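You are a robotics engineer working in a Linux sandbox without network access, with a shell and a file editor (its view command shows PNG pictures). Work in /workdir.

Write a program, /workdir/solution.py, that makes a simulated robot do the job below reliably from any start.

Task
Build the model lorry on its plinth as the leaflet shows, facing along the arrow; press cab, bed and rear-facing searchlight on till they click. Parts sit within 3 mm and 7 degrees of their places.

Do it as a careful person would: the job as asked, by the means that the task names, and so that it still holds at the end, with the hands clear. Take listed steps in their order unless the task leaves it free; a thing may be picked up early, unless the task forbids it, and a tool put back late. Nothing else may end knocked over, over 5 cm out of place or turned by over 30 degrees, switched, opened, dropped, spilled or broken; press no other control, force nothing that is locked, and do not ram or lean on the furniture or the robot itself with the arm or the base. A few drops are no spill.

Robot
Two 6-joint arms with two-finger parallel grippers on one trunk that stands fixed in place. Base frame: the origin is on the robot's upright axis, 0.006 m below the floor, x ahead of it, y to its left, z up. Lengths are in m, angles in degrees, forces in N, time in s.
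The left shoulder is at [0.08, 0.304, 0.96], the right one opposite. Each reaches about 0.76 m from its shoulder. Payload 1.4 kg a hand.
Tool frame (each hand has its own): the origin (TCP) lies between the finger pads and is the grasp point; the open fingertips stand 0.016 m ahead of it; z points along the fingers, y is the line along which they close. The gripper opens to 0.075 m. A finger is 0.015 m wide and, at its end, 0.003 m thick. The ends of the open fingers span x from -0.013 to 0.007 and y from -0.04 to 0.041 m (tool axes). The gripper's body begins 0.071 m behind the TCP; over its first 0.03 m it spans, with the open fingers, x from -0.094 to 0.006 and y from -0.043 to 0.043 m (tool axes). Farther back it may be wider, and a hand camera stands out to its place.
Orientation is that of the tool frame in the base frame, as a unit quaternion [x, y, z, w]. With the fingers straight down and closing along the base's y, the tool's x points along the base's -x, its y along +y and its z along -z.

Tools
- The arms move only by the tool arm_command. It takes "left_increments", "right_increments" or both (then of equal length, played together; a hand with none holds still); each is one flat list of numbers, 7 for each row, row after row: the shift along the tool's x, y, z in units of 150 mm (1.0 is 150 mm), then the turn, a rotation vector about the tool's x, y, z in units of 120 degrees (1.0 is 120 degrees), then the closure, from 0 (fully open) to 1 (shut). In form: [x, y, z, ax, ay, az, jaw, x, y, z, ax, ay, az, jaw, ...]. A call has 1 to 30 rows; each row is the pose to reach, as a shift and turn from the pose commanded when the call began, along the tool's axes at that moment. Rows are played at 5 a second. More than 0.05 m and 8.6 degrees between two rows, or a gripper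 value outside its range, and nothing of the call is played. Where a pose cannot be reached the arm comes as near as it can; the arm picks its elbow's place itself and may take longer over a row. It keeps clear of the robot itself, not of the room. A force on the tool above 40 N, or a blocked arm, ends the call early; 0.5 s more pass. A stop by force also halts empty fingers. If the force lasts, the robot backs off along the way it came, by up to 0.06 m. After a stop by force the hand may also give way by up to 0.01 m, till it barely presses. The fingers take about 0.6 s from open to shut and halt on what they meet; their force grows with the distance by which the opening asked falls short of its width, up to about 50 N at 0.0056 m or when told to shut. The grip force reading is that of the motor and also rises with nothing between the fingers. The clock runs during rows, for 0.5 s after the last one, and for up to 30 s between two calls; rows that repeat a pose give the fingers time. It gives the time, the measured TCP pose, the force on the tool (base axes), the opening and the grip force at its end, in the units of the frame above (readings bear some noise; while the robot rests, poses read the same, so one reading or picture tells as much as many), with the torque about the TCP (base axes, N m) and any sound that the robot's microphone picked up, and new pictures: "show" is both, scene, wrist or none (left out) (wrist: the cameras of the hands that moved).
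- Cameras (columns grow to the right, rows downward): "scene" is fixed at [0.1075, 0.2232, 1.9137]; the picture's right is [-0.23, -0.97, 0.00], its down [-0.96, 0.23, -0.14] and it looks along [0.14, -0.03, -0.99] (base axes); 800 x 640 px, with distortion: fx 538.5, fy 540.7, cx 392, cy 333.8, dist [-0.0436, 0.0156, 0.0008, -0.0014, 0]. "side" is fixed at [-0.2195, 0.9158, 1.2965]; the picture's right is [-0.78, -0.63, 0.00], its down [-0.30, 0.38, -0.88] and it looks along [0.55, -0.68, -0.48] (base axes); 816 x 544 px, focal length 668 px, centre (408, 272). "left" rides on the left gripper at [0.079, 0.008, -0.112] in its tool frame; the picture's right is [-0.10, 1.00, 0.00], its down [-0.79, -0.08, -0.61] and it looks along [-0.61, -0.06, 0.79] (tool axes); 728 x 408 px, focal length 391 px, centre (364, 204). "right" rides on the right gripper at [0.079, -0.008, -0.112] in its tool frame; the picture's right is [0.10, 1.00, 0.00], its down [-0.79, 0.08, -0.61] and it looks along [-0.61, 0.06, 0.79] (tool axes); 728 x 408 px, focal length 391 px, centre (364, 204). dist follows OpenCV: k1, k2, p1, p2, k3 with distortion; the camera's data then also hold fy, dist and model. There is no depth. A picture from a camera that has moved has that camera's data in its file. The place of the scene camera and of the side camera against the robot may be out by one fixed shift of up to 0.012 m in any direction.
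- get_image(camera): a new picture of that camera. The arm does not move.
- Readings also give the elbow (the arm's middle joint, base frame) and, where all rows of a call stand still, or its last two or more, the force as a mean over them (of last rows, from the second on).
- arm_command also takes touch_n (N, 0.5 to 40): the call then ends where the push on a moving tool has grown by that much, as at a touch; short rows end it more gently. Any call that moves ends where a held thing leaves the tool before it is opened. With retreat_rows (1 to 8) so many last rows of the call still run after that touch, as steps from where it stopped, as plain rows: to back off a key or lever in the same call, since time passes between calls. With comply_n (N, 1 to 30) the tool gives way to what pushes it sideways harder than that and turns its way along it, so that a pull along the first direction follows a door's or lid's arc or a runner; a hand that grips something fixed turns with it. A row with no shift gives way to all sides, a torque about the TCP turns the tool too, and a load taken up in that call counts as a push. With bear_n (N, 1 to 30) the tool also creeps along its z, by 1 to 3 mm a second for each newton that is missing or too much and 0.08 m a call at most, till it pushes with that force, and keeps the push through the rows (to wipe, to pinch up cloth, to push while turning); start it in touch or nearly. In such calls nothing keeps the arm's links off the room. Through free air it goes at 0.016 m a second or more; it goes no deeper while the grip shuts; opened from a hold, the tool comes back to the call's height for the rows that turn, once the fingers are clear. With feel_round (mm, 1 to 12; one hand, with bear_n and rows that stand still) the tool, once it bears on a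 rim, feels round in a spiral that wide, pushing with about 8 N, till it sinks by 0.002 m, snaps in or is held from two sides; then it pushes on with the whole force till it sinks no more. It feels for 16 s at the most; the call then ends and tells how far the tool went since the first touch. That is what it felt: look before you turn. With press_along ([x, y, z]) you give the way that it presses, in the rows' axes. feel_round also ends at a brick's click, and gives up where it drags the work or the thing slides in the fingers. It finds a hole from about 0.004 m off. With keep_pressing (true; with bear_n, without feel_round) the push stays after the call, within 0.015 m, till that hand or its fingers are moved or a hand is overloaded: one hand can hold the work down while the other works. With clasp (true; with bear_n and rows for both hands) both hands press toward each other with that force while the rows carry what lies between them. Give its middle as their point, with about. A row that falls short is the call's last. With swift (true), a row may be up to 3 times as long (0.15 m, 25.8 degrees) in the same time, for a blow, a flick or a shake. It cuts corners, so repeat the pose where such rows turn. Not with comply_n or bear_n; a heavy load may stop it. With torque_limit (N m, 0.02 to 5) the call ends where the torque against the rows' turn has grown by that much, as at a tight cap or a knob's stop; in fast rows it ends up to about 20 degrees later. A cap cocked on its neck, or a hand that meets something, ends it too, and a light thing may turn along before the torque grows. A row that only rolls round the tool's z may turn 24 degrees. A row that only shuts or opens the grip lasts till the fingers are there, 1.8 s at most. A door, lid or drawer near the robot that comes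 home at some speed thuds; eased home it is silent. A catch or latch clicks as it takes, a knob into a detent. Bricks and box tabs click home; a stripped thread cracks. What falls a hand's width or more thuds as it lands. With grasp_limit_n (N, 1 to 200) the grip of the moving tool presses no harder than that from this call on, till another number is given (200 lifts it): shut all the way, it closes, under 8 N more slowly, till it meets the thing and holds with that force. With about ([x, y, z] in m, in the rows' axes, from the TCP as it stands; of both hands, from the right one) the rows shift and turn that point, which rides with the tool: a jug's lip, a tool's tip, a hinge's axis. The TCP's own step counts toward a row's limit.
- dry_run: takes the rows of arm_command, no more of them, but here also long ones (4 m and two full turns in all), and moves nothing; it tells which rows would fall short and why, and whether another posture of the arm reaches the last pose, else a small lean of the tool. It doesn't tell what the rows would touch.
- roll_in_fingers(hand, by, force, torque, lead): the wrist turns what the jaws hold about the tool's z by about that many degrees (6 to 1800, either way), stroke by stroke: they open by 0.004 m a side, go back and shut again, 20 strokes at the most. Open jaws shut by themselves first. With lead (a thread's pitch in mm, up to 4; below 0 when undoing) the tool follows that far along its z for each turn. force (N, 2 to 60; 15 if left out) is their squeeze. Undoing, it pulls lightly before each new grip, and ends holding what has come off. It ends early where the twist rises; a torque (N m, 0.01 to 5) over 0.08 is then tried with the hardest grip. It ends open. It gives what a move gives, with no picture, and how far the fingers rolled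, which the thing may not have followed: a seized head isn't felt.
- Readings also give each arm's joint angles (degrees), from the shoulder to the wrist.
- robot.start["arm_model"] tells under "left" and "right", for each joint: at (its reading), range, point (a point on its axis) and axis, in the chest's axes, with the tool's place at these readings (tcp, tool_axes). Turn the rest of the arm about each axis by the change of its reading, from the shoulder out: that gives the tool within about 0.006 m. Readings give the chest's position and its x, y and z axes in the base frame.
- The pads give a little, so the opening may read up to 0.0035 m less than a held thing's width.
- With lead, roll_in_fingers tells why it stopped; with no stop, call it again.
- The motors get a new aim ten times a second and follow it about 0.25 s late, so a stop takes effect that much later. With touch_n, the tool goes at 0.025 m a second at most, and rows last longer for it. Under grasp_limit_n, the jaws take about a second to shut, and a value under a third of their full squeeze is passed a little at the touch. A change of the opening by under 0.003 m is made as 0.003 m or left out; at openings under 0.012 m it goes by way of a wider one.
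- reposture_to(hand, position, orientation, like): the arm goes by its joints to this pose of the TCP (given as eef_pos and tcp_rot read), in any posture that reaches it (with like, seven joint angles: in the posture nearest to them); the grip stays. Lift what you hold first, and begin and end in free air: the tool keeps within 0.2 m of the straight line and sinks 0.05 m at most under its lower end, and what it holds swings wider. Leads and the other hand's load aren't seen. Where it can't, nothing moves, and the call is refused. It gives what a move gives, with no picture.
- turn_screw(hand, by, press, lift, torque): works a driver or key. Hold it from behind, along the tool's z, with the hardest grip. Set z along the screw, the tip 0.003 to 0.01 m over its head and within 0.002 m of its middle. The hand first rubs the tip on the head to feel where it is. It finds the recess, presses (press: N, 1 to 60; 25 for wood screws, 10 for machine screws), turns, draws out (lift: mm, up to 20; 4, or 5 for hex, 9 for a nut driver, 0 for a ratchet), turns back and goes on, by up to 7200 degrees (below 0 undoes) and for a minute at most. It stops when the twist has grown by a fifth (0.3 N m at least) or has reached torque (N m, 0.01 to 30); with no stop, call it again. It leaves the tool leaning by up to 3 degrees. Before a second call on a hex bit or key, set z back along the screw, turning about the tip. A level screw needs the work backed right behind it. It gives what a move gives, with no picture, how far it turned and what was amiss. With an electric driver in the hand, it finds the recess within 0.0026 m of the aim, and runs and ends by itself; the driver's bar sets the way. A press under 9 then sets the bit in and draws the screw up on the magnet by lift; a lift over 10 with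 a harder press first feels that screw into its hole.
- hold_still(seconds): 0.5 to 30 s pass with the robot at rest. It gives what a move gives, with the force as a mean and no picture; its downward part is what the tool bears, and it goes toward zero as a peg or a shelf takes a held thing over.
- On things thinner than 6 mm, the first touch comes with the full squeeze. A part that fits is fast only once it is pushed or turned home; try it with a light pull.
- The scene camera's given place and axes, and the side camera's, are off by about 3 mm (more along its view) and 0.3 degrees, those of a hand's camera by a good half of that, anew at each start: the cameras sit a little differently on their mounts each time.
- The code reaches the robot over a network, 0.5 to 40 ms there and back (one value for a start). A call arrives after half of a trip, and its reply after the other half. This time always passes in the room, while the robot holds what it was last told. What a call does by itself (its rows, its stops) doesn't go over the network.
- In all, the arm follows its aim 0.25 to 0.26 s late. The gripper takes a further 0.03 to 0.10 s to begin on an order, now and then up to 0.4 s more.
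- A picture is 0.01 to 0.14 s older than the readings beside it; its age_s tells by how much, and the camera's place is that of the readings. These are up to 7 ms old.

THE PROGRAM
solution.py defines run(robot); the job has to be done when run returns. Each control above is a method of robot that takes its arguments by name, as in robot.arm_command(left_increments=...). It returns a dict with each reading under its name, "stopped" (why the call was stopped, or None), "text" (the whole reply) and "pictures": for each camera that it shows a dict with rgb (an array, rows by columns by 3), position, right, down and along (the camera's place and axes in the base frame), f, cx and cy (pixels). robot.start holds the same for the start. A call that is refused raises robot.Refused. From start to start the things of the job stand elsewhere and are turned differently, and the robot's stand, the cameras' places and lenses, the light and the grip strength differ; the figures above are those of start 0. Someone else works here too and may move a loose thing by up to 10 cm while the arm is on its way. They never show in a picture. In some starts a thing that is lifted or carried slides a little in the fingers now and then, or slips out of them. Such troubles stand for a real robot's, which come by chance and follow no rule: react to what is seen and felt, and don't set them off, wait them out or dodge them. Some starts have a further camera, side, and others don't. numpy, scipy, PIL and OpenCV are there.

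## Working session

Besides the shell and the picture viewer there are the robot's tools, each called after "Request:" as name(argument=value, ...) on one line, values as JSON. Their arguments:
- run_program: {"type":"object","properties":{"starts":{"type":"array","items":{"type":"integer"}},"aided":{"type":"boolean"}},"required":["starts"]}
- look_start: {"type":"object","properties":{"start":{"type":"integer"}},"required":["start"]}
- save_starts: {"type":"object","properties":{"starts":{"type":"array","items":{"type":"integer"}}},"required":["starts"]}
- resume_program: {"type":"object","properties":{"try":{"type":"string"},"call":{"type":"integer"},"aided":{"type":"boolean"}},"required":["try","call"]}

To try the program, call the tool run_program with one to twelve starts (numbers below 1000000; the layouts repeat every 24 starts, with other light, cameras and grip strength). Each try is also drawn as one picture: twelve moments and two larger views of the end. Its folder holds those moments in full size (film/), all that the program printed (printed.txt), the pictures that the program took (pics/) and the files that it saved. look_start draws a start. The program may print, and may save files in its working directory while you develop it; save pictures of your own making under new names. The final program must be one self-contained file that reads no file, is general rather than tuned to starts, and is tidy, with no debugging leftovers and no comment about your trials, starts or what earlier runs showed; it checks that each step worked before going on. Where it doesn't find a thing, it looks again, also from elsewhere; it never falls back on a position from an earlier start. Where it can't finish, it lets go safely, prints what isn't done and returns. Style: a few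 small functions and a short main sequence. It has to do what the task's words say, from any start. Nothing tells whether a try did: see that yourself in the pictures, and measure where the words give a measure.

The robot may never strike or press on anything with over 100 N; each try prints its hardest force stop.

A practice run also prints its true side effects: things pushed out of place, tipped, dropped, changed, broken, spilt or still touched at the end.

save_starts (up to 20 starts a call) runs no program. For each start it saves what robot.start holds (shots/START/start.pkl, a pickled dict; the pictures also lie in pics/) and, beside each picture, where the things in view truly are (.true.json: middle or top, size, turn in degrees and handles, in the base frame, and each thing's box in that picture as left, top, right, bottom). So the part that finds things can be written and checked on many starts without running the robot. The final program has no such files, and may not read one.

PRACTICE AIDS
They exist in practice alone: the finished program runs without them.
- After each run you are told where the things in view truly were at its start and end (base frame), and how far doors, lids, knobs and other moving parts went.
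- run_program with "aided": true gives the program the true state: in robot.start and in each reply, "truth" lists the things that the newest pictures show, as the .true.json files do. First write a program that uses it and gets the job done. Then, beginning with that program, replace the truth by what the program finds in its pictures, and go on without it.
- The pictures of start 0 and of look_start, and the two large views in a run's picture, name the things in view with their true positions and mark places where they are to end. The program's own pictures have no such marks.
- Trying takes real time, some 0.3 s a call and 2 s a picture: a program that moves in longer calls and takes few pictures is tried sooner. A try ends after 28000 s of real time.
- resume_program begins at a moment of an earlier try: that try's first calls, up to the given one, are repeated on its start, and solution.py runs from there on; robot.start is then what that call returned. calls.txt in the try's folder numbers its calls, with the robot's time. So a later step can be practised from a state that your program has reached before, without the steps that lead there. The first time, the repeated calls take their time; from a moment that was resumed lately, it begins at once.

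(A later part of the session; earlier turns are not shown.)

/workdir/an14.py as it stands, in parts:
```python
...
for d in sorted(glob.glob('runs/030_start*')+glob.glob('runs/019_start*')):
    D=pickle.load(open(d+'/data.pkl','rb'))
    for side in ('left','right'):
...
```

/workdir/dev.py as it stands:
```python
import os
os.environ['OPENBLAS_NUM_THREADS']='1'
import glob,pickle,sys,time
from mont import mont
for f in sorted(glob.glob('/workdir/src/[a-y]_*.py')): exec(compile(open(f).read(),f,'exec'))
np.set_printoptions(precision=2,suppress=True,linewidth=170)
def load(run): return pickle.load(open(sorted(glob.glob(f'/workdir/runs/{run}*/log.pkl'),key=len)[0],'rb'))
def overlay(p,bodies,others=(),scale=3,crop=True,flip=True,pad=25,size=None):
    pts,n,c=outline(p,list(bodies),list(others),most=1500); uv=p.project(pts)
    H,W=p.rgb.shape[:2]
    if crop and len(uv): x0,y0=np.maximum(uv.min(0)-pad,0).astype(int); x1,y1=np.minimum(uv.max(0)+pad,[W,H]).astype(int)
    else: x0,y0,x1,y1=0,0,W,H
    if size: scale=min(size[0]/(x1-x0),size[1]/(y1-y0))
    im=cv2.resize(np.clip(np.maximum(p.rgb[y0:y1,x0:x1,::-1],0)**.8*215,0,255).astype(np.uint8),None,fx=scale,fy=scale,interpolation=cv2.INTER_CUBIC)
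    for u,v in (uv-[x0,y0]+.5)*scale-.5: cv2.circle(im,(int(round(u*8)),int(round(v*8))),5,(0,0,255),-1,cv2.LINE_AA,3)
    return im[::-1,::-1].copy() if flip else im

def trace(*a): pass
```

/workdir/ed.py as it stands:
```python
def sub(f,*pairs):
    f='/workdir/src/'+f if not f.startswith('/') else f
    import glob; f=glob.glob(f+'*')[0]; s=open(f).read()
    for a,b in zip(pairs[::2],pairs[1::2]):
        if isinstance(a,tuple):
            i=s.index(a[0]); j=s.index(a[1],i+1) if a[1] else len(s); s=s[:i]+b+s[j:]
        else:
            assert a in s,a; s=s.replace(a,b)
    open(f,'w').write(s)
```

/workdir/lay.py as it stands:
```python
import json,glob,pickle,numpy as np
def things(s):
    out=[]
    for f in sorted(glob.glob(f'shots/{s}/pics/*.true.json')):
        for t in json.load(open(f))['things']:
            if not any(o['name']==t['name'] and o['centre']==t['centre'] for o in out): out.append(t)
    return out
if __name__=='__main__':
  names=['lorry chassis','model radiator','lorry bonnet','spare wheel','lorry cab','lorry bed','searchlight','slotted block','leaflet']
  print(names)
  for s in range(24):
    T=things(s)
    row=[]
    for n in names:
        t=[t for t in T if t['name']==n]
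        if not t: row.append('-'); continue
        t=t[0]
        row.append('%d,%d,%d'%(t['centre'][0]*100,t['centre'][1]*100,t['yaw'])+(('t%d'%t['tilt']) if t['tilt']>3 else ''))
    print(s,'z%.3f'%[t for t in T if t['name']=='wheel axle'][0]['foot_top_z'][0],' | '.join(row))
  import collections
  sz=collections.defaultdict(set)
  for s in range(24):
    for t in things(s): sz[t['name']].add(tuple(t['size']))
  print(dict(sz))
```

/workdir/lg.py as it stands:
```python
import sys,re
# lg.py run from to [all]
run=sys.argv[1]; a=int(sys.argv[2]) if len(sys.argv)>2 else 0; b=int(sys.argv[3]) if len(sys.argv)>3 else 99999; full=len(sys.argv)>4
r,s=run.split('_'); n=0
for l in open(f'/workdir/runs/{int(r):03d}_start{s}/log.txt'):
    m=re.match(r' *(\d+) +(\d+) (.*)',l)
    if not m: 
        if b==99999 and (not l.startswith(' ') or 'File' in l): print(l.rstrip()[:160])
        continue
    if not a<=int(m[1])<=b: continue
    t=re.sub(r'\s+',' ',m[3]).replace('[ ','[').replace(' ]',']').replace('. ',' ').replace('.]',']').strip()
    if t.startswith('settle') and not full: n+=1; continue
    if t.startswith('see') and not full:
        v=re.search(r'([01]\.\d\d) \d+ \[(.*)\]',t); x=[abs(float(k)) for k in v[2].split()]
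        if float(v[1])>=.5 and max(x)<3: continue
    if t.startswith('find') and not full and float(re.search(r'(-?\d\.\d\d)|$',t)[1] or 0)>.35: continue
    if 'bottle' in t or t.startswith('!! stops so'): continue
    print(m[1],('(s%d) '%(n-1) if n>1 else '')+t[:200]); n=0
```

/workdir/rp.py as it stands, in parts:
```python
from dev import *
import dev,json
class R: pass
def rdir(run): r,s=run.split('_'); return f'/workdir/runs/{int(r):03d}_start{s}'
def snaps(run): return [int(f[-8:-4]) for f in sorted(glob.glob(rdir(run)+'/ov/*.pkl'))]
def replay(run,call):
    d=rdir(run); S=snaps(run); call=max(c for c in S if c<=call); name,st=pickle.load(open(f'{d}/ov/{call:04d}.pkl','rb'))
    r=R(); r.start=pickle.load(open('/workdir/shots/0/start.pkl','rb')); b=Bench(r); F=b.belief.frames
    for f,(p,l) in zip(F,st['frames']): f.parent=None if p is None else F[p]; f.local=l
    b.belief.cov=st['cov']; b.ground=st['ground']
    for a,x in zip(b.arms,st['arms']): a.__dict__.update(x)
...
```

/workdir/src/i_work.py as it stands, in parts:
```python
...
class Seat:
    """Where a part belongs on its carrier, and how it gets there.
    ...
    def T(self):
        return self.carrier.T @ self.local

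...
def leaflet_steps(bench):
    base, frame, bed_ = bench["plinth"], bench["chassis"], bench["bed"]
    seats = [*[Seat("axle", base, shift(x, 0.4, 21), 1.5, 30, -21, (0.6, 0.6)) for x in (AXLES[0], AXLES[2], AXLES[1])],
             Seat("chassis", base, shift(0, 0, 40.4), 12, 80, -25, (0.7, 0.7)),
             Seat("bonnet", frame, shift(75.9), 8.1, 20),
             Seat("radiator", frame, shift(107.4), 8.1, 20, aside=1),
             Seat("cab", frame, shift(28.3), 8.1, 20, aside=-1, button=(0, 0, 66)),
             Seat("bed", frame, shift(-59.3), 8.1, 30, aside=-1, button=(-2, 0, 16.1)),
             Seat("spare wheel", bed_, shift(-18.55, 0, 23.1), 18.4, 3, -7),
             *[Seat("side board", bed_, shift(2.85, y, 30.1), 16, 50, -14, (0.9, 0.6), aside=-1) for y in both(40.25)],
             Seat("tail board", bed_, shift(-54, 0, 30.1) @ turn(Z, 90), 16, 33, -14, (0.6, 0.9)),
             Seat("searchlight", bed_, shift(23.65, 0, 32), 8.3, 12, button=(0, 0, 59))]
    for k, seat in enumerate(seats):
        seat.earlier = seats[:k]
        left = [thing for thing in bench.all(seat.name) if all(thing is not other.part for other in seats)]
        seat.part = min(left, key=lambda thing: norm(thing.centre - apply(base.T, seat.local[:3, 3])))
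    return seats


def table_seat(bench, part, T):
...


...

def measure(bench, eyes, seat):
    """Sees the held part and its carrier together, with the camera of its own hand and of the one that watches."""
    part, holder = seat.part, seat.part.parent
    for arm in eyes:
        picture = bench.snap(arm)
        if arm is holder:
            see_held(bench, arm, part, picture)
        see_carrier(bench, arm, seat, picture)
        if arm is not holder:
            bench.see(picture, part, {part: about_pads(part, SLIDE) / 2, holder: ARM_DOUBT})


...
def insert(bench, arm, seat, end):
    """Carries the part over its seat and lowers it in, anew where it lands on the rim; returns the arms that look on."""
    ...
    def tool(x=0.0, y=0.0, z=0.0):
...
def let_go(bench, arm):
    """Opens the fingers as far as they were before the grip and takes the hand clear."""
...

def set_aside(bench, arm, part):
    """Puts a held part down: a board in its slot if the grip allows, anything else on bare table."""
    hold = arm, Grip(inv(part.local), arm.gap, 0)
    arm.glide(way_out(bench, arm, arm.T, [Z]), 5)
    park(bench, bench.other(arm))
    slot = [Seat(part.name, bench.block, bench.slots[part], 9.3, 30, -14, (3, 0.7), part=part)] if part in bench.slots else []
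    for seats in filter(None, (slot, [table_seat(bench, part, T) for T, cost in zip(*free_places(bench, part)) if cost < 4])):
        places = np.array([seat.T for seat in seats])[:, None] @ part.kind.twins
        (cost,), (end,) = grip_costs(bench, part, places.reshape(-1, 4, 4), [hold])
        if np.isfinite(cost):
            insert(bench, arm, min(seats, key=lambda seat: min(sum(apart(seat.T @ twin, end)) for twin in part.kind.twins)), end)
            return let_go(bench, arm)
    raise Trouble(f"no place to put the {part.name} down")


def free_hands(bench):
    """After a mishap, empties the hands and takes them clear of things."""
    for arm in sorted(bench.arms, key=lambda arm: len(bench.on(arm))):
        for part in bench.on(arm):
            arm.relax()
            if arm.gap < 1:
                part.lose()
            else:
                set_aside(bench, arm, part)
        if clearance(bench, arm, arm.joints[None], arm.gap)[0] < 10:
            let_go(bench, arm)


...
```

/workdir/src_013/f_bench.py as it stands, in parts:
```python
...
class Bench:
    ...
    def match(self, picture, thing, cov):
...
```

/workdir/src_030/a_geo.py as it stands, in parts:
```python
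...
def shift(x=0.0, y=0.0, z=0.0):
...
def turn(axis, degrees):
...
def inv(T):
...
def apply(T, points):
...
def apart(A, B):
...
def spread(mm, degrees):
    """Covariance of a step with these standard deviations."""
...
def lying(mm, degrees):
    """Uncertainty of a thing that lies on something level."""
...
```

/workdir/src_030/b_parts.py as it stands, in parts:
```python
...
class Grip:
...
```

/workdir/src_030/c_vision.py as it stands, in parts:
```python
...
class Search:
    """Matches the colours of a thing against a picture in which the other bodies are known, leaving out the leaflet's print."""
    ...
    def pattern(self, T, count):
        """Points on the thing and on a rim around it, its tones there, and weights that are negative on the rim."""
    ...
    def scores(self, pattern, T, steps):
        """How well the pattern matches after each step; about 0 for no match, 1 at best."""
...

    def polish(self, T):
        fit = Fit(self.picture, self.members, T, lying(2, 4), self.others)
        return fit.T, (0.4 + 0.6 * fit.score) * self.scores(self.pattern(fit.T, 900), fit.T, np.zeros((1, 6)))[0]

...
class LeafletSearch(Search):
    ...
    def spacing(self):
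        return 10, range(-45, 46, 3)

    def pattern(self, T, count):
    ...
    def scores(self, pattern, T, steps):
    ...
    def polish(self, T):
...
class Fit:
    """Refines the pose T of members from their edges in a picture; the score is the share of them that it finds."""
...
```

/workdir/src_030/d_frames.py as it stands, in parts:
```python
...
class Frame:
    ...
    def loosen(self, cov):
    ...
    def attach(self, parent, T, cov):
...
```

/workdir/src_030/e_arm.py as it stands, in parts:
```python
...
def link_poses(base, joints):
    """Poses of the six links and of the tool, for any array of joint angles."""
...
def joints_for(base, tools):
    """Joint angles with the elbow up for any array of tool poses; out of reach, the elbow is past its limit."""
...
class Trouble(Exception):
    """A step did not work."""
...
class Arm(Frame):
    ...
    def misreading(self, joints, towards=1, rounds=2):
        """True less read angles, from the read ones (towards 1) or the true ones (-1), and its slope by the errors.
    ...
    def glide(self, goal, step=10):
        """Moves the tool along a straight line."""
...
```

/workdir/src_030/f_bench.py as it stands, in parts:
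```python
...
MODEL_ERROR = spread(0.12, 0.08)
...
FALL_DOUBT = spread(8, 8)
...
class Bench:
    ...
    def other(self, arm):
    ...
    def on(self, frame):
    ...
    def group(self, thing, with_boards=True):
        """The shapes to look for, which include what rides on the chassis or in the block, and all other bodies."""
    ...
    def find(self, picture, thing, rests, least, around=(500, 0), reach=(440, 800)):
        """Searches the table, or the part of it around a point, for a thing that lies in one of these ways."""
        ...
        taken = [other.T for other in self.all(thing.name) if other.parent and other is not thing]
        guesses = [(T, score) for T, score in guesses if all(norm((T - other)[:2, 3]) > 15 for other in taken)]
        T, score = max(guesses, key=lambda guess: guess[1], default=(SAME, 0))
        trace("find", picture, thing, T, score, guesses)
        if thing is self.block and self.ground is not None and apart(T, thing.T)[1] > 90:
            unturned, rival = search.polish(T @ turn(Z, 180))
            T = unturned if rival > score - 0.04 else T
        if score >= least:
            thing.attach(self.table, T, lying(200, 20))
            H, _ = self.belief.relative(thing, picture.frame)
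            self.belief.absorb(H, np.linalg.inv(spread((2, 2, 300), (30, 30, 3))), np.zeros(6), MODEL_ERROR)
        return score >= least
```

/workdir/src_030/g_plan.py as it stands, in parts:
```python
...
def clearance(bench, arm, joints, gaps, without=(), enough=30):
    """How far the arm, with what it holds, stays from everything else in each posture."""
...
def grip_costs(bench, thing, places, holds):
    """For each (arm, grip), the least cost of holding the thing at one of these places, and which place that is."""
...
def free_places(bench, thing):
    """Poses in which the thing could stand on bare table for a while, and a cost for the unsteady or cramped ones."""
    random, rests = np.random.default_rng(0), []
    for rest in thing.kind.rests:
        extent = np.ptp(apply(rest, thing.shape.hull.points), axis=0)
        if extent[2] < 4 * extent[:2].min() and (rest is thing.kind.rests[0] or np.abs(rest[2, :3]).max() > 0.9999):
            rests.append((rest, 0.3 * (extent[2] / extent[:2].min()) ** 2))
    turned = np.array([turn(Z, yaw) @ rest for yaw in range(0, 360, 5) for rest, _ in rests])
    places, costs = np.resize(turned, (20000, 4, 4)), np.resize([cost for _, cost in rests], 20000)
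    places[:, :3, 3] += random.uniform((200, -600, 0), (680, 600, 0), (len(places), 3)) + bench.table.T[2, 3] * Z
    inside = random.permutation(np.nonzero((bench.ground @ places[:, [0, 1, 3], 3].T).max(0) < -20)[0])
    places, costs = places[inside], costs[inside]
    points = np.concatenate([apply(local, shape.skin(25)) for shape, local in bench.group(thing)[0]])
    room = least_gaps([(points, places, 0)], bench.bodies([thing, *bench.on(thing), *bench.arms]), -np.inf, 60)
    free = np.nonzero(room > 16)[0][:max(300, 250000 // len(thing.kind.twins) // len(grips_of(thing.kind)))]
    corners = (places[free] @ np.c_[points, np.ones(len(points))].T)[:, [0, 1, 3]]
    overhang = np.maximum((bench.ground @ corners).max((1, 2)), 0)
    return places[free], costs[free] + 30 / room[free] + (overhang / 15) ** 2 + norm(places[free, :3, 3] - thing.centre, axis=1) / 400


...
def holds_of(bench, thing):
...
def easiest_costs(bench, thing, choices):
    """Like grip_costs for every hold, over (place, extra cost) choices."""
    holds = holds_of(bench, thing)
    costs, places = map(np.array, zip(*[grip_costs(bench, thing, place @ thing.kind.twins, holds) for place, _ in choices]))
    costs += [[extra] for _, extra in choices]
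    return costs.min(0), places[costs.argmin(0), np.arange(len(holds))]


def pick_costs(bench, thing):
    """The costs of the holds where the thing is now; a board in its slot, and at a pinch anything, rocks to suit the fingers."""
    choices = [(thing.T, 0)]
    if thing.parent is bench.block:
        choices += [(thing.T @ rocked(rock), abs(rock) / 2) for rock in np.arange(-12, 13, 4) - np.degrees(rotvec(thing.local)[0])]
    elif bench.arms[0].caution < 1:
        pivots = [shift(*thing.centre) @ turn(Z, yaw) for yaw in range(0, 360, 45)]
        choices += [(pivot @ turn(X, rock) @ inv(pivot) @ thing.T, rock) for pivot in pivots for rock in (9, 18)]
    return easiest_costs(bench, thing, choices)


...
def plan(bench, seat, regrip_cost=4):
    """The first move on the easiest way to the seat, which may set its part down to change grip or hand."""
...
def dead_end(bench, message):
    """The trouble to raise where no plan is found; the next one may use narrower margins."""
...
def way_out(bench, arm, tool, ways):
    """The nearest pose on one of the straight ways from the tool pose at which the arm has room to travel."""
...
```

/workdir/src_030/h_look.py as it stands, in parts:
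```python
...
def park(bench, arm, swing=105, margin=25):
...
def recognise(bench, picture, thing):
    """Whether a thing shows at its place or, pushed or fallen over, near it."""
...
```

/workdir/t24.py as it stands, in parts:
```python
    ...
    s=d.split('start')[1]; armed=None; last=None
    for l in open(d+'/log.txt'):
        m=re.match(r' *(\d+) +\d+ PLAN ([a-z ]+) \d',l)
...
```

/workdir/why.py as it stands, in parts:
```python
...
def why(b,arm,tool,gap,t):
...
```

```bash
cd /workdir && cat > /tmp/x.py <<'EOF'
from rp import *
for call in (968,972,977,1005,1009,1015,1019,1044):
    b,p,arm=replay('31_62',call); t=b['tail board']
    if call in (968,1005,1044): t.astray=True; b.find(p,t,t.kind.rests,.17,t.centre,70)
    m,o=b.group(t); S=Search(p,m,o); out=[]
    for d in ((4,3),(8,8),(10,12),(15,15)):
        f=Fit(p,m,t.T,spread(*d),o); out.append('%.2f/%.2f %2.0f %4.1f'%(f.score,S.scores(S.pattern(f.T,900),f.T,np.zeros((1,6)))[0],np.degrees(np.arccos(abs(f.T[2,1]))),apply(f.T,t.shape.hull.points)[:,2].min()-b.table.T[2,3]))
    print(call,' | '.join(out))
    if call in (968,1005,1044):
        b.find(p,t,t.kind.tilts,.17,t.centre,50); out=[]
        for d in ((.3,.3),(4,3),(8,8),(10,12)):
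            f=Fit(p,m,t.T,spread(*d),o); out.append('%.2f/%.2f %2.0f %4.1f'%(f.score,S.scores(S.pattern(f.T,900),f.T,np.zeros((1,6)))[0],np.degrees(np.arccos(abs(f.T[2,1]))),apply(f.T,t.shape.hull.points)[:,2].min()-b.table.T[2,3]))
        print('   tilts',' | '.join(out))
EOF
python3 - < /tmp/x.py
```

```text
968 0.54/0.54  2  0.7 | 0.61/0.64 16 -1.0 | 0.60/0.65 17 -0.6 | 0.60/0.65 18 -0.2
   tilts 0.50/0.63 21 -0.4 | 0.61/0.65 19 -0.8 | 0.61/0.65 18  0.1 | 0.61/0.65 18  0.1
972 0.66/0.52 14 -1.1 | 0.69/0.57 16 -0.4 | 0.70/0.57 17 -0.4 | 0.69/0.57 17 -0.3
977 0.80/0.58 16 -0.9 | 0.80/0.59 16 -0.7 | 0.80/0.59 17 -0.6 | 0.80/0.59 17 -0.6
1005 0.58/0.54  1  1.1 | 0.63/0.65 16 -0.6 | 0.63/0.66 18  0.1 | 0.64/0.65 18  0.5
   tilts 0.58/0.64 15  0.6 | 0.63/0.65 17  0.4 | 0.64/0.66 18  0.8 | 0.64/0.66 18  0.9
1009 0.58/0.44  7  1.3 | 0.67/0.58 17 -0.5 | 0.66/0.58 17 -0.4 | 0.66/0.58 17 -0.3
1015 0.74/0.60 16 -1.1 | 0.73/0.60 17 -0.7 | 0.73/0.60 17 -0.6 | 0.73/0.60 17 -0.6
1019 0.68/0.53 16 -0.6 | 0.68/0.53 17 -0.2 | 0.68/0.53 17 -0.1 | 0.68/0.53 17 -0.1
1044 0.56/0.54  1  0.4 | 0.64/0.64 17 -0.6 | 0.65/0.65 17  0.4 | 0.65/0.65 18  0.9
   tilts 0.54/0.63 16 -0.0 | 0.63/0.65 17  0.8 | 0.65/0.65 18  1.2 | 0.66/0.65 18  1.2
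```

```bash
cd /workdir && cat > /tmp/x.py <<'EOF'
from ed import *
sub('c_','''    def polish(self, T):
        fit = Fit(self.picture, self.members, T, lying(2, 4), self.others)''','''    def polish(self, T, doubt=lying(2, 4)):
        fit = Fit(self.picture, self.members, T, doubt, self.others)''','range(-45, 46, 3)','range(-60, 61, 3)')
sub('f_','''            thing.attach(self.table, T, lying(200, 20))
''','''            leans = thing.astray and search.polish(T, FALL_DOUBT)[1] > 1.1 * score
            thing.attach(self.table, T, lying(200, 20))
''','''np.zeros(6), MODEL_ERROR)
''','''np.zeros(6), MODEL_ERROR)
            thing.loosen(leans * FALL_DOUBT)
''')
sub('g_','(rest is thing.kind.rests[0] or np.abs','(rest is thing.kind.rests[0] or rest is thing.rest or np.abs',
 'costs += [[extra] for _, extra in choices]','costs += [extra + np.zeros(len(holds)) for _, extra in choices]',
 ('        pivots = [shift(*thing.centre)','    return easiest_costs'),'''        closing = np.array([(thing.T @ grip.tool)[:3, 1] for _, grip in holds_of(bench, thing)])
        for pivot, rock in itertools.product((shift(*thing.centre) @ turn(Z, yaw) for yaw in range(0, 360, 36)), (9, 18)):
            choices.append((pivot @ turn(X, rock) @ inv(pivot) @ thing.T, np.where(np.abs(closing @ pivot[:3, 0]) < 0.33, rock, np.inf)))
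''')
sub('i_',('def set_aside','def free_hands'),'''def set_aside(bench, arm, part):
    """Puts a held part down: a board in its slot if the grip allows, anything else on bare table or else just above it."""
    hold = arm, Grip(inv(part.local), arm.gap, 0)
    arm.glide(way_out(bench, arm, arm.T, [Z]), 5)
    park(bench, bench.other(arm))
    slot = [Seat(part.name, bench.block, bench.slots[part], 9.3, 30, -14, (3, 0.7), part=part)] if part in bench.slots else []
    free = [T for T, cost in zip(*free_places(bench, part)) if cost < 4]
    for seats in filter(None, [slot, *([table_seat(bench, part, shift(0, 0, rise) @ T) for T in free] for rise in (0, 6, 15, 40))]):
        places = np.array([seat.T for seat in seats])[:, None] @ part.kind.twins
        (cost,), (end,) = grip_costs(bench, part, places.reshape(-1, 4, 4), [hold])
        if np.isfinite(cost):
            insert(bench, arm, min(seats, key=lambda seat: min(sum(apart(seat.T @ twin, end)) for twin in part.kind.twins)), end)
            return let_go(bench, arm)
    raise Trouble(f"no place to put the {part.name} down")


''')
EOF
python3 - < /tmp/x.py; python3 t24.py | awk '{print}' | cut -c1-80
cat > /tmp/y.py <<'EOF'
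from rp import *
import re
rows=[]
for d in sorted(glob.glob('runs/03[01]_*')):
    run=d[6:8]+'_'+d.split('start')[1]
    for l in open(d+'/log.txt'):
        m=re.match(r' *(\d+) +\d+ LOWERED ([a-z ]+) 0',l)
        if m:
            b,p,_=replay(run,int(m[1]))
            for arm in b.arms:
                for t in b.on(arm): rows.append((clearance(b,arm,arm.joints[None],arm.gap,[t,*b.on(t),*b.arms])[0].round(1),run,m[1],t.name))
print(len(rows),sorted(rows)[:14])
EOF
python3 - < /tmp/y.py
```

```text
31_53  180 axle          True fit 0.97 col 0.70 tilt  0 low  -0.4  1s
31_53  356 radiator      False fit 0.18 col 0.34 tilt 35 low   9.2  25s
31_53  508 bed           True fit 0.67 col 0.52 tilt  6 low  -2.1  3s
31_53  652 side board    True fit 0.68 col 0.37 tilt  9 low   2.1  1s
31_56  140 axle          True fit 0.88 col 0.53 tilt  9 low  -0.9  1s
31_56  386 radiator      True fit 0.64 col 0.41 tilt 32 low   5.0  21s
31_56  533 bed           True fit 0.78 col 0.57 tilt 24 low  -1.5  4s
31_56  687 side board    True fit 0.74 col 0.62 tilt  1 low  16.2  1s
31_56  861 tail board    True fit 0.97 col 0.71 tilt  1 low  -0.6  1s
31_57  184 axle          True fit 0.96 col 0.70 tilt  1 low   0.1  1s
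31_57  284 axle          True fit 0.89 col 0.57 tilt 10 low   0.7  1s
31_57  635 bed           True fit 0.81 col 0.65 tilt  0 low  -0.7  3s
31_57  825 side board    True fit 0.97 col 0.67 tilt  1 low   0.4  1s
31_57 1032 tail board    True fit 1.00 col 0.71 tilt  1 low  -0.3  1s
31_58  199 axle          True fit 0.92 col 0.63 tilt  0 low  -0.2  1s
31_58  273 chassis       True fit 0.68 col 0.54 tilt  8 low  -0.7  2s
31_58  421 bonnet        True fit 0.82 col 0.47 tilt 13 low  55.2  2s
31_58 1191 tail board    True fit 0.78 col 0.60 tilt  1 low  13.7  1s
31_58 1298 searchlight   False fit 0.04 col -0.09 tilt  1 low   0.3  26s
31_60  401 cab           True fit 0.59 col 0.42 tilt  0 low  -0.5  2s
31_60  542 bed           True fit 0.74 col 0.61 tilt  0 low  -0.9  3s
31_60  632 spare wheel   True fit 0.66 col 0.62 tilt 11 low  71.0  1s
31_60  748 side board    True fit 0.98 col 0.71 tilt  1 low  -0.1  1s
31_60 1037 searchlight   True fit 0.52 col 0.39 tilt  2 low  -1.4  4s
31_61  109 axle          True fit 0.89 col 0.62 tilt  9 low  -0.9  1s
31_61  181 axle          True fit 0.80 col 0.65 tilt 10 low  -1.6  1s
31_61  697 bed           True fit 0.70 col 0.57 tilt  3 low  -1.3  4s
31_61  938 side board    True fit 0.90 col 0.68 tilt  1 low  -0.1  1s
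31_61 1040 tail board    True fit 0.95 col 0.71 tilt  2 low  -0.5  1s
31_62   89 axle          True fit 0.91 col 0.70 tilt  0 low  -0.3  1s
31_62  208 axle          True fit 0.94 col 0.55 tilt  0 low  -0.9  1s
31_62  597 bed           True fit 0.89 col 0.61 tilt  0 low   0.2  3s
31_62  873 side board    True fit 0.77 col 0.55 tilt  1 low   8.4  1s
31_62  968 tail board    True fit 0.66 col 0.65 tilt 17 low  -1.1  1s
271 [(np.float64(-2.4), '30_7', '810', 'slotted block'), (np.float64(1.0), '30_51', '954', 'slotted block'), (np.float64(1.1), '30_27', '1118', 'slotted block'), (np.float64(1.8), '30_1018', '1313', 'slotted block'), (np.float64(2.2), '30_51', '628', 'slotted block'), (np.float64(2.2), '30_7', '1093', 'slotted block'), (np.float64(2.3), '31_58', '1555', 'slotted block'), (np.float64(2.6), '30_1010', '1097', 'slotted block'), (np.float64(2.6), '30_27', '782', 'slotted block'), (np.float64(2.9), '30_133', '804', 'slotted block'), (np.float64(3.0), '30_1010', '753', 'slotted block'), (np.float64(3.0), '30_1046', '970', 'slotted block'), (np.float64(3.0), '31_57', '526', 'radiator'), (np.float64(3.1), '30_133', '1102', 'slotted block')]
```

```bash
cd /workdir && cat > /tmp/x.py <<'EOF'
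from ed import *
sub('i_','''    measure(bench, eyes, seat)
    if seat.aside:
''','''    measure(bench, eyes, seat)
    if clearance(bench, arm, joints_for(arm.base, tool()[None]), arm.gap, [part, *bench.on(part), *bench.arms])[0] < -5:
        raise Trouble(f"the grip on the {part.name} leaves the hand no room")
    if seat.aside:
''')
EOF
python3 - < /tmp/x.py; python3 lg.py 31_56 860 1010 | cut -c1-220 | grep -v "see . \(chassis\|bed\)"; python3 lg.py 31_53 648 720 | cut -c1-150 | head -30
```

```text
861 PLAN tail board 32.0 [('r', 28, 45), ('l', 5, 68), ('l', 5, 50)]
870 (s3) !! stopped in row 1 (right hand): the force on the tool passed its limit at 40 N (the readings are from after the stop); the commanded pose is now the measured one
870 TROUBLE the right arm was stopped: stopped in row 1 (right hand): the force on the tool passed its limit at 40 N (the readings are from after the stop); the commanded pose is now the measured one
887 !! dry right hand would fall short: row 3 (row 3: joint 4 at its end (1 is at the shoulder); short by 0.007 m and 0.0 degrees; another posture of the arm reaches the last pose)
887 !! dry right hand would fall short: row 9, 10, 11 (row 9: joint 4 at its end (1 is at the shoulder); short by 0.017 m and 1.0 degrees; another posture of the arm reaches the last pose)
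887 !! dry right hand would fall short: row 7, 8 (row 7: joint 4 at its end (1 is at the shoulder); short by 0.015 m and 3.0 degrees; another posture of the arm reaches the last pose)
887 !! dry right hand would fall short: row 5, 6 (row 5: joint 4 at its end (1 is at the shoulder); short by 0.013 m and 1.0 degrees; another posture of the arm reaches the last pose)
887 TROUBLE the right arm would not get there
904 PLAN tail board 35.6 [('r', 28, 45), ('l', 5, 68), ('l', 5, 50)]
919 (s8) gripped 26.6 28 [-0.8 -0.5 0.1 0.2 0.1 -0.6]
935 (s4) gripped 4.1 5 [0.8 -0.2 0.7 0.5 -0.4 -0.1]
957 (s4) hover [-0.2 -0.8 18.2 -0.2 0.5 0]
958 sunk [0.7 0.2 9.7 0.3 -0 0.1]
959 bore [-0.3 -0.7 -0.1 -0.4 -0 0.1]
960 doubted
961 LOWERED tail board 0 [0.2 0.2 0.1 -0.1 0.2 -0.1]
967 PLACED tail board [[True, True], [True, True]] lorry [1 1.3 0.2] [0.1 -0 0.5 -0.3 1.2 0.2]
978 PLAN searchlight 13.1 [('r', 42, 83)]
992 (s8) gripped 41.3 42 [0 -0.1 -0.2 0.1 0.6 0]
1000 see r searchlight 0.49 562 [0 0.1 0.1 0 -0 -0]
1003 see r searchlight 0.43 123 [-0 -0 0.1 0.2 -0 0]
1007 (s2) see r searchlight 0.20 85 [-0 -0.1 0.2 0.2 -0 0]
649 find s side board 0.34 0.34 0.16 [484.6 -382.2 754.1] [-0 1 0]
652 find r side board 0.23 0.22 0.21 [438 -408.5 774.8] [0 0 1]
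652 doubted
652 see r side board 0.84 123 [5.1 -13.2 -11.2 -4.1 12.2 -1]
652 TROUBLE no way to bring the side board to its place
659 find r side board 0.23 0.15 0.12 [423.2 -416.4 792.3] [0 -0 1]
659 doubted
659 see r side board 0.84 153 [18 -9.6 -21 3.2 5.5 3.6]
659 TROUBLE no way to bring the side board to its place
668 find r side board 0.28 0.23 0.23 [484.9 -386.7 764.3] [0 1 -0]
668 doubted
668 see r side board 0.69 196 [-0.6 3.1 -0.3 -16.5 -4.2 -12.7]
668 TROUBLE no way to bring the side board to its place
675 find r side board 0.33 0.33 0.21 [481.3 -384.6 755.3] [0 1 0]
675 doubted
675 see r side board 0.62 224 [4.4 0.9 9.4 -17.5 -1.9 8.2]
675 TROUBLE no way to bring the side board to its place
683 find r side board 0.27 0.25 0.23 [487.5 -388.7 764.5] [0 1 -0]
683 doubted
683 see r side board 0.62 197 [-3.7 7 -0 -16 -9.2 -13.3]
683 TROUBLE no way to bring the side board to its place
693 TROUBLE no way to bring the side board to its place
700 find r side board 0.23 0.22 0.15 [490.5 -399 763.7] [-0 1 -0]
700 TROUBLE no way to bring the side board to its place
710 find r side board 0.23 0.23 0.22 [502.8 -368.5 746.2] [0 1 0]
710 see r side board 0.40 146 [-0.2 0.2 -0 -0 -0 -0.2]
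710 TROUBLE no way to bring the side board to its place
720 find r side board 0.25 0.22 0.19 [489.1 -393.2 764.3] [0 1 -0]
720 doubted
720 see r side board 0.62 176 [-5.4 10.1 -0.7 -13.7 -5.1 -13.5]
```

```bash
cd /workdir && python3 lg.py 31_56 861 872 all | cut -c1-120; cat > /tmp/x.py <<'EOF'
from rp import *
from why import why
b,p,arm=replay('31_56',869)
print('joints',np.degrees(arm.joints),'table',b.table.T[2,3],b['tail board'].centre)
M=[m for m in pickle.load(open(rdir('31_56')+'/data.pkl','rb')) if isinstance(m[0],int) and 862<=m[0]<=890]
for m in M:
    if m[1]!='right': continue
    j=m[2]+arm.misreading(m[2])[0]; T=link_poses(arm.base,j)[-1]
    print(m[0],np.degrees(m[2]).round(1),np.degrees(m[3]-m[2]).round(1),m[4].round(1),T[:3,3].round(),why(b,arm,T,42,b['tail board'])[:30])
EOF
python3 - < /tmp/x.py
```

```text
861 find r tail board 0.69 0.68 0.28 [542.6 -176.8 741.6] [-0 1 -0]
861 see r tail board 0.95 223 [-0 0.2 -0.2 0.1 0.3 0.1]
861 PLAN tail board 32.0 [('r', 28, 45), ('l', 5, 68), ('l', 5, 50)]
864 see r tail board 0.91 187 [-1 2 -0.4 0.6 -0.4 -0.4]
864 settle [-0.3 -0.2 0 0.2 -0.4 0.6]
865 see r tail board 0.92 189 [0.1 0.2 -0.2 0 -0.1 -0]
866 settle [0 1.7 0.5 -0.1 0 0]
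867 settle [0.1 0.4 0.4 0.2 0.1 0]
868 see r tail board 0.94 190 [0.5 -0.6 -0.2 0 -0.1 -0]
868 settle [0.2 -0.1 0.5 0.2 0.1 0]
870 !! stopped in row 1 (right hand): the force on the tool passed its limit at 40 N (the readings are from after the st
870 TROUBLE the right arm was stopped: stopped in row 1 (right hand): the force on the tool passed its limit at 40 N (th
joints [ 12.47  53.62  77.15  36.12  -8.77 -29.01] table 738.6357166818004 [ 542.23 -175.08  741.26]
862 [ 13.4  59.5  50.9  74.2  -8.9 -88.8] [-0.3 -0.4  0.5  0.2  0.2 -0.5] [ 6.   1.3 -0.1  0.   0.  -0. ] [ 537. -202.  819.] 15.0:0:axle 15.0:0:axle 15.0:0
863 [ 12.2  55.6  67.9  49.7  -7.  -27.8] [-0.2 -0.3 -0.4 -0.3  0.1  0.5] [-2.6  0.5 -0.2 -0.   0.   0. ] [ 517. -199.  782.] 14.4:4:slotted block 15.0:0:ax
866 [ 12.5  58.6  67.9  45.4  -7.1 -26.4] [-0.1 -0.4  0.2 -0.3 -0.1  0.2] [-1.4 -2.1  0.4 -0.1 -0.   0. ] [ 524. -194.  758.] 2.5:6:table 2.9:4:table 12.9:4
867 [ 12.5  58.6  67.9  45.7  -7.7 -26.4] [-0.1 -0.4 -0.1 -0.  -0.2  0. ] [-1.6  0.1 -0.4 -0.   0.  -0. ] [ 522. -193.  758.] 2.2:6:table 3.0:4:table 14.1:4
869 [ 12.5  58.6  67.9  45.6  -7.7 -26.4] [-0.1 -0.4 -0.1  0.  -0.2  0. ] [2.3 1.  1.  0.  0.  0. ] [ 522. -192.  758.] 2.1:6:table 3.0:4:table 14.1:4
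870 [ 12.4  57.4  68.4  44.9  -7.5 -26.4] [0. 0. 0. 0. 0. 0.] [-3.6 -0.8  1.7  0.  -0.1  0. ] [ 527. -193.  766.] 10.1:6:table 10.3:4:table 15.0
874 [ 12.4  57.5  68.4  45.3  -7.5 -26.4] [-0.1 -0.5 -0.1 -0.5 -0.1 -0. ] [-4.  -1.   0.3 -0.   0.  -0. ] [ 525. -194.  765.] 9.7:6:table 10.0:4:table 14.4:
875 [ 12.3  57.5  68.4  45.3  -7.5 -26.4] [-0.1 -0.5 -0.1 -0.5 -0.1 -0. ] [-6.8 -1.4  1.5 -0.  -0.  -0. ] [ 525. -194.  765.] 9.8:6:table 10.1:4:table 14.1:
876 [ 12.4  57.5  68.2  45.3  -7.5 -26.4] [-0.2 -0.5  0.1 -0.5 -0.1 -0. ] [-7.3 -1.6  0.6  0.  -0.1  0. ] [ 526. -193.  766.] 10.4:6:table 10.7:4:table 15.0
877 [ 11.9  54.9  68.7  48.6  -7.7 -27.1] [-0.1 -1.3  0.5 -0.9 -0.   0.2] [ 2.  -0.2 -0.3  0.  -0.   0. ] [ 518. -199.  784.] 15.0:0:axle 15.0:0:axle 15.0:0
878 [-95.4 -16.3 107.5  84.9   4.1  11.3] [-2.4 -0.5  2.1 -2.6 -1.6 -1.5] [ 0.9 -2.7  3.7  0.   0.   0.1] [  12. -485. 1025.] 15.0:0:axle 15.0:0:axle 15.0:0
879 [-95.7 -17.  114.3  78.8   3.8  11.3] [-1.7  0.8  1.3 -1.6 -1.3 -1. ] [ 0.1  0.9 -0.2  0.   0.   0. ] [  12. -486.  997.] 15.0:0:axle 15.0:0:axle 15.0:0
887 [-95.7 -16.7 114.3  78.8   3.8  11.3] [-1.7  0.4  1.3 -1.5 -1.3 -1. ] [ 0.9  1.1 -0.4  0.   0.   0. ] [  12. -486.  996.] 15.0:0:axle 15.0:0:axle 15.0:0
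```

```bash
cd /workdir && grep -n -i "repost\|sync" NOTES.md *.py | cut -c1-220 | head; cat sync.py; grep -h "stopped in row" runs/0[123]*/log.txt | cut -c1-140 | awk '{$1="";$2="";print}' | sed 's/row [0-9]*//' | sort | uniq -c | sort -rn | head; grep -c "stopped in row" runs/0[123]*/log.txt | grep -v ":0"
```

```text
NOTES.md:13:dry_run misreads calls whose cumulative turn passes 180 deg (chunks cut at 150). "out of reach" rows desync the commanded pose -> always dry_run first. t12.py = plan test for all rests (fails: axle on end, ch
import pickle,sys,numpy as np
np.set_printoptions(precision=2,suppress=True,linewidth=170)
r,s=sys.argv[1].split('_'); c=int(sys.argv[2]); side=sys.argv[3]
D=[d for d in pickle.load(open(f'runs/{int(r):03d}_start{s}/data.pkl','rb')) if isinstance(d[0],int) and d[1]==side]
for d in D:
    if c-1<=d[0]<=c+5: print(d[0],np.degrees(d[2]),np.degrees(d[2]-d[3]),d[4][:3])
for a,b in ((c-150,c),(c+1,c+100),(c+100,c+300),(c+300,c+700),(c+700,c+1000)):
    x=np.degrees([d[2]-d[3] for d in D if a<=d[0]<b])
    if len(x): print(a,b,np.median(x,0),np.std(x,0))
      5   !! stopped in  (right hand): the held thing left the tool; the commanded pose is now the measured one
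      3   TROUBLE the right arm was stopped: stopped in  (right hand): the force on the tool passed its limit at 40 N (the readings are
      2   TROUBLE the right arm was stopped: stopped in  (right hand): the held thing left the tool; the commanded pose is now the meas
      2   TROUBLE the right arm was stopped: stopped in  (right hand): the held thing left the tool; the commanded pose is now the mea
      2   TROUBLE the left arm was stopped: stopped in  (left hand): the held thing left the tool; the commanded pose is now the measur
      2   !! stopped in  (right hand): the force on the tool passed its limit at 40 N (the readings are from after the stop); the com
      2   !! stopped in  (left hand): the held thing left the tool; the commanded pose is now the measured one
      1   right arm was stopped: stopped in  (right hand): the arm was blocked; the commanded pose is now the measured on
      1   TROUBLE the right arm was stopped: stopped in  (right hand): the force on the tool passed its limit at 41 N (the readings ar
      1   TROUBLE the right arm was stopped: stopped in  (right hand): the force on the tool passed its limit at 40 N (the readings ar
runs/013_start0/log.txt:2
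runs/015_start11/log.txt:2
runs/017_start11/log.txt:2
runs/018_start15/log.txt:2
runs/019_start28/log.txt:2
runs/022_start45/log.txt:4
runs/022_start47/log.txt:1
runs/031_start56/log.txt:2
runs/031_start60/log.txt:2
runs/031_start61/log.txt:4
runs/031_start62/log.txt:4
```

```bash
cd /workdir && grep "!! stopped in row" runs/0[123]*/log.txt | cut -c1-110; for a in "31_56 870 right" "31_62 988 right"; do python3 sync.py $a | tail -4; done; for f in 19_28 18_15 17_11; do r=${f%_*}; s=${f#*_}; l=$(grep "!! stopped in row" runs/0${r}_start$s/log.txt | head -1); c=$(echo $l | awk '{print $1}'); side=$(echo $l | grep -o "left hand\|right hand" | cut -d' ' -f1); echo $f $c $side; python3 sync.py $f $c $side | tail -5; done
```

```text
runs/015_start11/log.txt: 471  791   !! stopped in row 8 (right hand): the held thing left the tool; the comma
runs/017_start11/log.txt: 109  290   !! stopped in row 9 (left hand): the held thing left the tool; the comman
runs/018_start15/log.txt: 270  496   !! stopped in row 15 (right hand): the held thing left the tool; the comm
runs/019_start28/log.txt: 120  310   !! stopped in row 16 (right hand): the held thing left the tool; the comm
runs/022_start47/log.txt: 522  853   !! stopped in row 5 (right hand): the held thing left the tool; the comma
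runs/031_start56/log.txt: 870 1485   !! stopped in row 1 (right hand): the force on the tool passed its limit 
runs/031_start60/log.txt:1070 1925   !! stopped in row 15 (right hand): the force on the tool passed its limit
runs/031_start61/log.txt: 709 1092   !! stopped in row 5 (right hand): the held thing left the tool; the comma
runs/031_start62/log.txt: 555  884   !! stopped in row 8 (left hand): the held thing left the tool; the comman
runs/031_start62/log.txt: 988 1616   !! stopped in row 4 (right hand): the force on the tool passed its limit 
875 [ 12.33  57.47  68.38  45.31  -7.49 -26.41] [0.08 0.45 0.08 0.48 0.07 0.  ] [-6.8 -1.4  1.5]
720 870 [0.16 0.41 0.11 0.09 0.04 0.03] [0.2  0.65 0.45 0.5  0.28 0.48]
871 970 [ 0.17  0.57 -0.52  0.81  0.16  0.15] [0.78 0.63 0.66 0.59 0.62 0.6 ]
970 1170 [ 0.12  0.58 -0.56  0.85  0.18  0.16] [0.62 1.76 0.78 3.7  1.44 0.57]
838 988 [ 0.26  0.24  0.14  0.18  0.32 -0.12] [0.16 0.94 0.66 0.6  0.26 0.39]
989 1088 [ 0.02  0.25 -0.2  -0.41  0.04 -0.06] [0.3  1.15 2.73 1.35 0.43 0.48]
1088 1288 [ 0.01  0.06 -0.   -0.56 -0.01  0.01] [0.26 1.22 1.8  1.06 0.47 0.49]
1288 1688 [-0.52  0.1   1.4  -0.83 -0.4  -0.31] [0.23 0.53 0.46 0.23 0.4  0.37]
19_28 120 right
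-30 120 [ 0.04  0.14  0.12  0.25 -0.01  0.  ] [0.22 0.58 0.52 0.45 0.52 0.66]
121 220 [0.02 0.24 0.21 0.1  0.02 0.02] [0.18 0.54 0.43 0.39 0.37 0.44]
220 420 [-0.02  0.27  0.31  0.12  0.12 -0.06] [0.15 0.52 0.4  0.42 0.38 0.39]
420 820 [-0.02  0.21  0.38 -0.05  0.1  -0.01] [0.15 0.84 0.62 0.8  0.81 0.34]
820 1120 [-0.13 -0.09  0.4  -0.26 -0.02 -0.06] [0.11 1.54 0.92 1.22 1.88 0.31]
18_15 270 right
275 [ 7.77 45.66 74.1  46.22 -1.19 -6.1 ] [ 0.4   0.04  0.41 -0.11 -0.37 -0.04] [1.1 1.  0.1]
120 270 [ 0.09  0.1   0.12  0.17  0.04 -0.02] [0.13 0.73 0.41 0.38 0.43 0.27]
271 370 [ 0.17  0.31  0.09  0.16 -0.03  0.02] [0.15 0.53 0.26 0.53 0.37 0.25]
370 570 [ 0.15  0.37  0.12  0.08 -0.04 -0.  ] [0.17 1.01 0.62 0.89 1.57 0.3 ]
570 970 [ 0.12  0.31  0.21  0.1   0.02 -0.06] [0.15 0.76 0.5  0.71 1.06 0.35]
17_11 109 left
114 [-13.53  25.66 105.46  35.9    0.03   1.92] [-0.3   0.02  0.7  -0.19  0.14 -1.  ] [-0.7 -0.2 -0.8]
-41 109 [-0.06  0.23  0.09  0.05  0.02 -0.02] [0.14 0.47 0.45 0.33 0.32 0.35]
110 209 [ 0.02  0.18  0.17  0.13  0.04 -0.  ] [0.14 0.47 0.33 0.27 0.21 0.25]
209 409 [0.01 0.06 0.17 0.06 0.09 0.03] [0.15 0.47 0.33 0.27 0.24 0.19]
409 809 [-0.11  0.07  0.18 -0.04  0.01 -0.01] [0.2  0.48 0.38 0.49 0.4  0.41]
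```

```bash
cd /workdir && cat all4.sh; cat w4.py | head -40; cat > /tmp/x.py <<'EOF'
from rp import *
import dev
def tr(k,*a):
    if k=='plan': print('PLAN',a[0].name,'%.1f'%a[1],[(h[0].side[0],h[1].width,round(np.degrees(np.arccos(np.clip(-(T@h[1].tool)[2,2],-1,1)))),T[2,:3].round(2).tolist()) for h,T in a[2]])
dev.trace=tr
for run,call,k in (('31_60',1048,-1),('31_62',969,-2)):
    b,p,arm=replay(run,call); seat=leaflet_steps(b)[k]; t=seat.part; t.astray=True; print(recognise(b,p,t))
    for a in b.arms: a.caution=1; a.mishaps=[]
    for i in range(3):
        t0=time.time()
        try: plan(b,seat); print(time.time()-t0); 
        except Trouble as e: print(e); continue
        dead_end(b,'')
b,p,arm=replay('31_60',1069); part=b['searchlight']; hold=arm,Grip(inv(part.local),arm.gap,0)
free=np.array([T for T,c in zip(*free_places(b,part)) if c<4])
for rise in (0,6,15,40): print(rise,len(free),grip_costs(b,part,shift(0,0,rise)@free,[hold])[0])
EOF
python3 - < /tmp/x.py
```

```text
# all4.sh seed [starts]
s=$1; shift; V=${@:-$(cat variants.txt)}; echo $V | tr ' ' '\n' | xargs -P2 -n3 python3 t4c.py $s 2>&1 | sort -n
import dev
from dev import *
from lay import things
class R: pass
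G=[]
dev.trace=lambda k,*a:G.append(a)
NM={'chassis':'lorry chassis','bed':'lorry bed','cab':'lorry cab','bonnet':'lorry bonnet','radiator':'model radiator'}
DB=pickle.load(open('db.pkl','rb')); ERR=[x['errors'] for v in DB.values() for x in v if x['run']>'017']
START=pickle.load(open('shots/0/start.pkl','rb'))
def world(s,seed=0,extra=(0,0)):
    r=R(); r.start=START; b=Bench(r); D=[x for x in DB[s%24] if x['T'][1] is not None] or DB[s%24]; D=D[-1]; TT={x['name']:np.array(x['centre'])*1000 for x in things(s)}
    for t,T in zip(b.things[:-3],D['T']):
        if T is not None: t.attach(b.table,b.table.T@T,lying(1,1))
    d=np.median([TT[v]-b[k].centre for k,v in NM.items() if v in TT],0); b.table.local=shift(0,0,d[2])@b.table.local
    for t in b.on(b.table): t.local=shift(*d[:2]+extra,0)@t.local
    b.ground=ConvexHull(np.concatenate([t.corners for t in b.on(b.table)])[:,:2]).equations
    E=ERR[np.random.default_rng(s*100+seed).integers(len(ERR))]
    for a,e in zip(b.arms,E):
        a.errors=e; a.read=a.aim=a.taken_up=np.radians([105*a.outward,-15,115,72,0,0]); a.correct(np.zeros(len(b.belief.cov)))
    return b
True
PLAN searchlight 18.5 [('r', 42, 16, [0.96, 0.0, 0.28]), ('l', 42, 21, [0.96, 0.0, 0.28])]
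0.9273970127105713
PLAN searchlight 18.0 [('r', 42, 16, [0.96, 0.0, 0.28]), ('l', 42, 21, [0.96, 0.0, 0.28])]
1.5320136547088623
PLAN searchlight 17.8 [('r', 42, 16, [0.96, 0.0, 0.28]), ('l', 42, 21, [0.96, 0.0, 0.28])]
1.6443612575531006
True
PLAN tail board 29.0 [('r', 28, 45, [0.61, 0.5, 0.61]), ('l', 5, 52, [-0.61, -0.5, 0.61]), ('l', 5, 0, [-0.0, 0.0, 1.0])]
1.7288739681243896
PLAN tail board 28.3 [('r', 28, 45, [0.61, 0.5, 0.61]), ('l', 5, 52, [-0.61, -0.5, 0.61]), ('l', 5, 0, [-0.0, 0.0, 1.0])]
3.4312026500701904
PLAN tail board 28.0 [('r', 28, 45, [0.61, 0.5, 0.61]), ('l', 5, 52, [-0.61, -0.5, 0.61]), ('l', 5, 0, [-0.0, 0.0, 1.0])]
3.566298007965088
0 961 [inf]
6 961 [inf]
15 961 [inf]
40 961 [inf]
```

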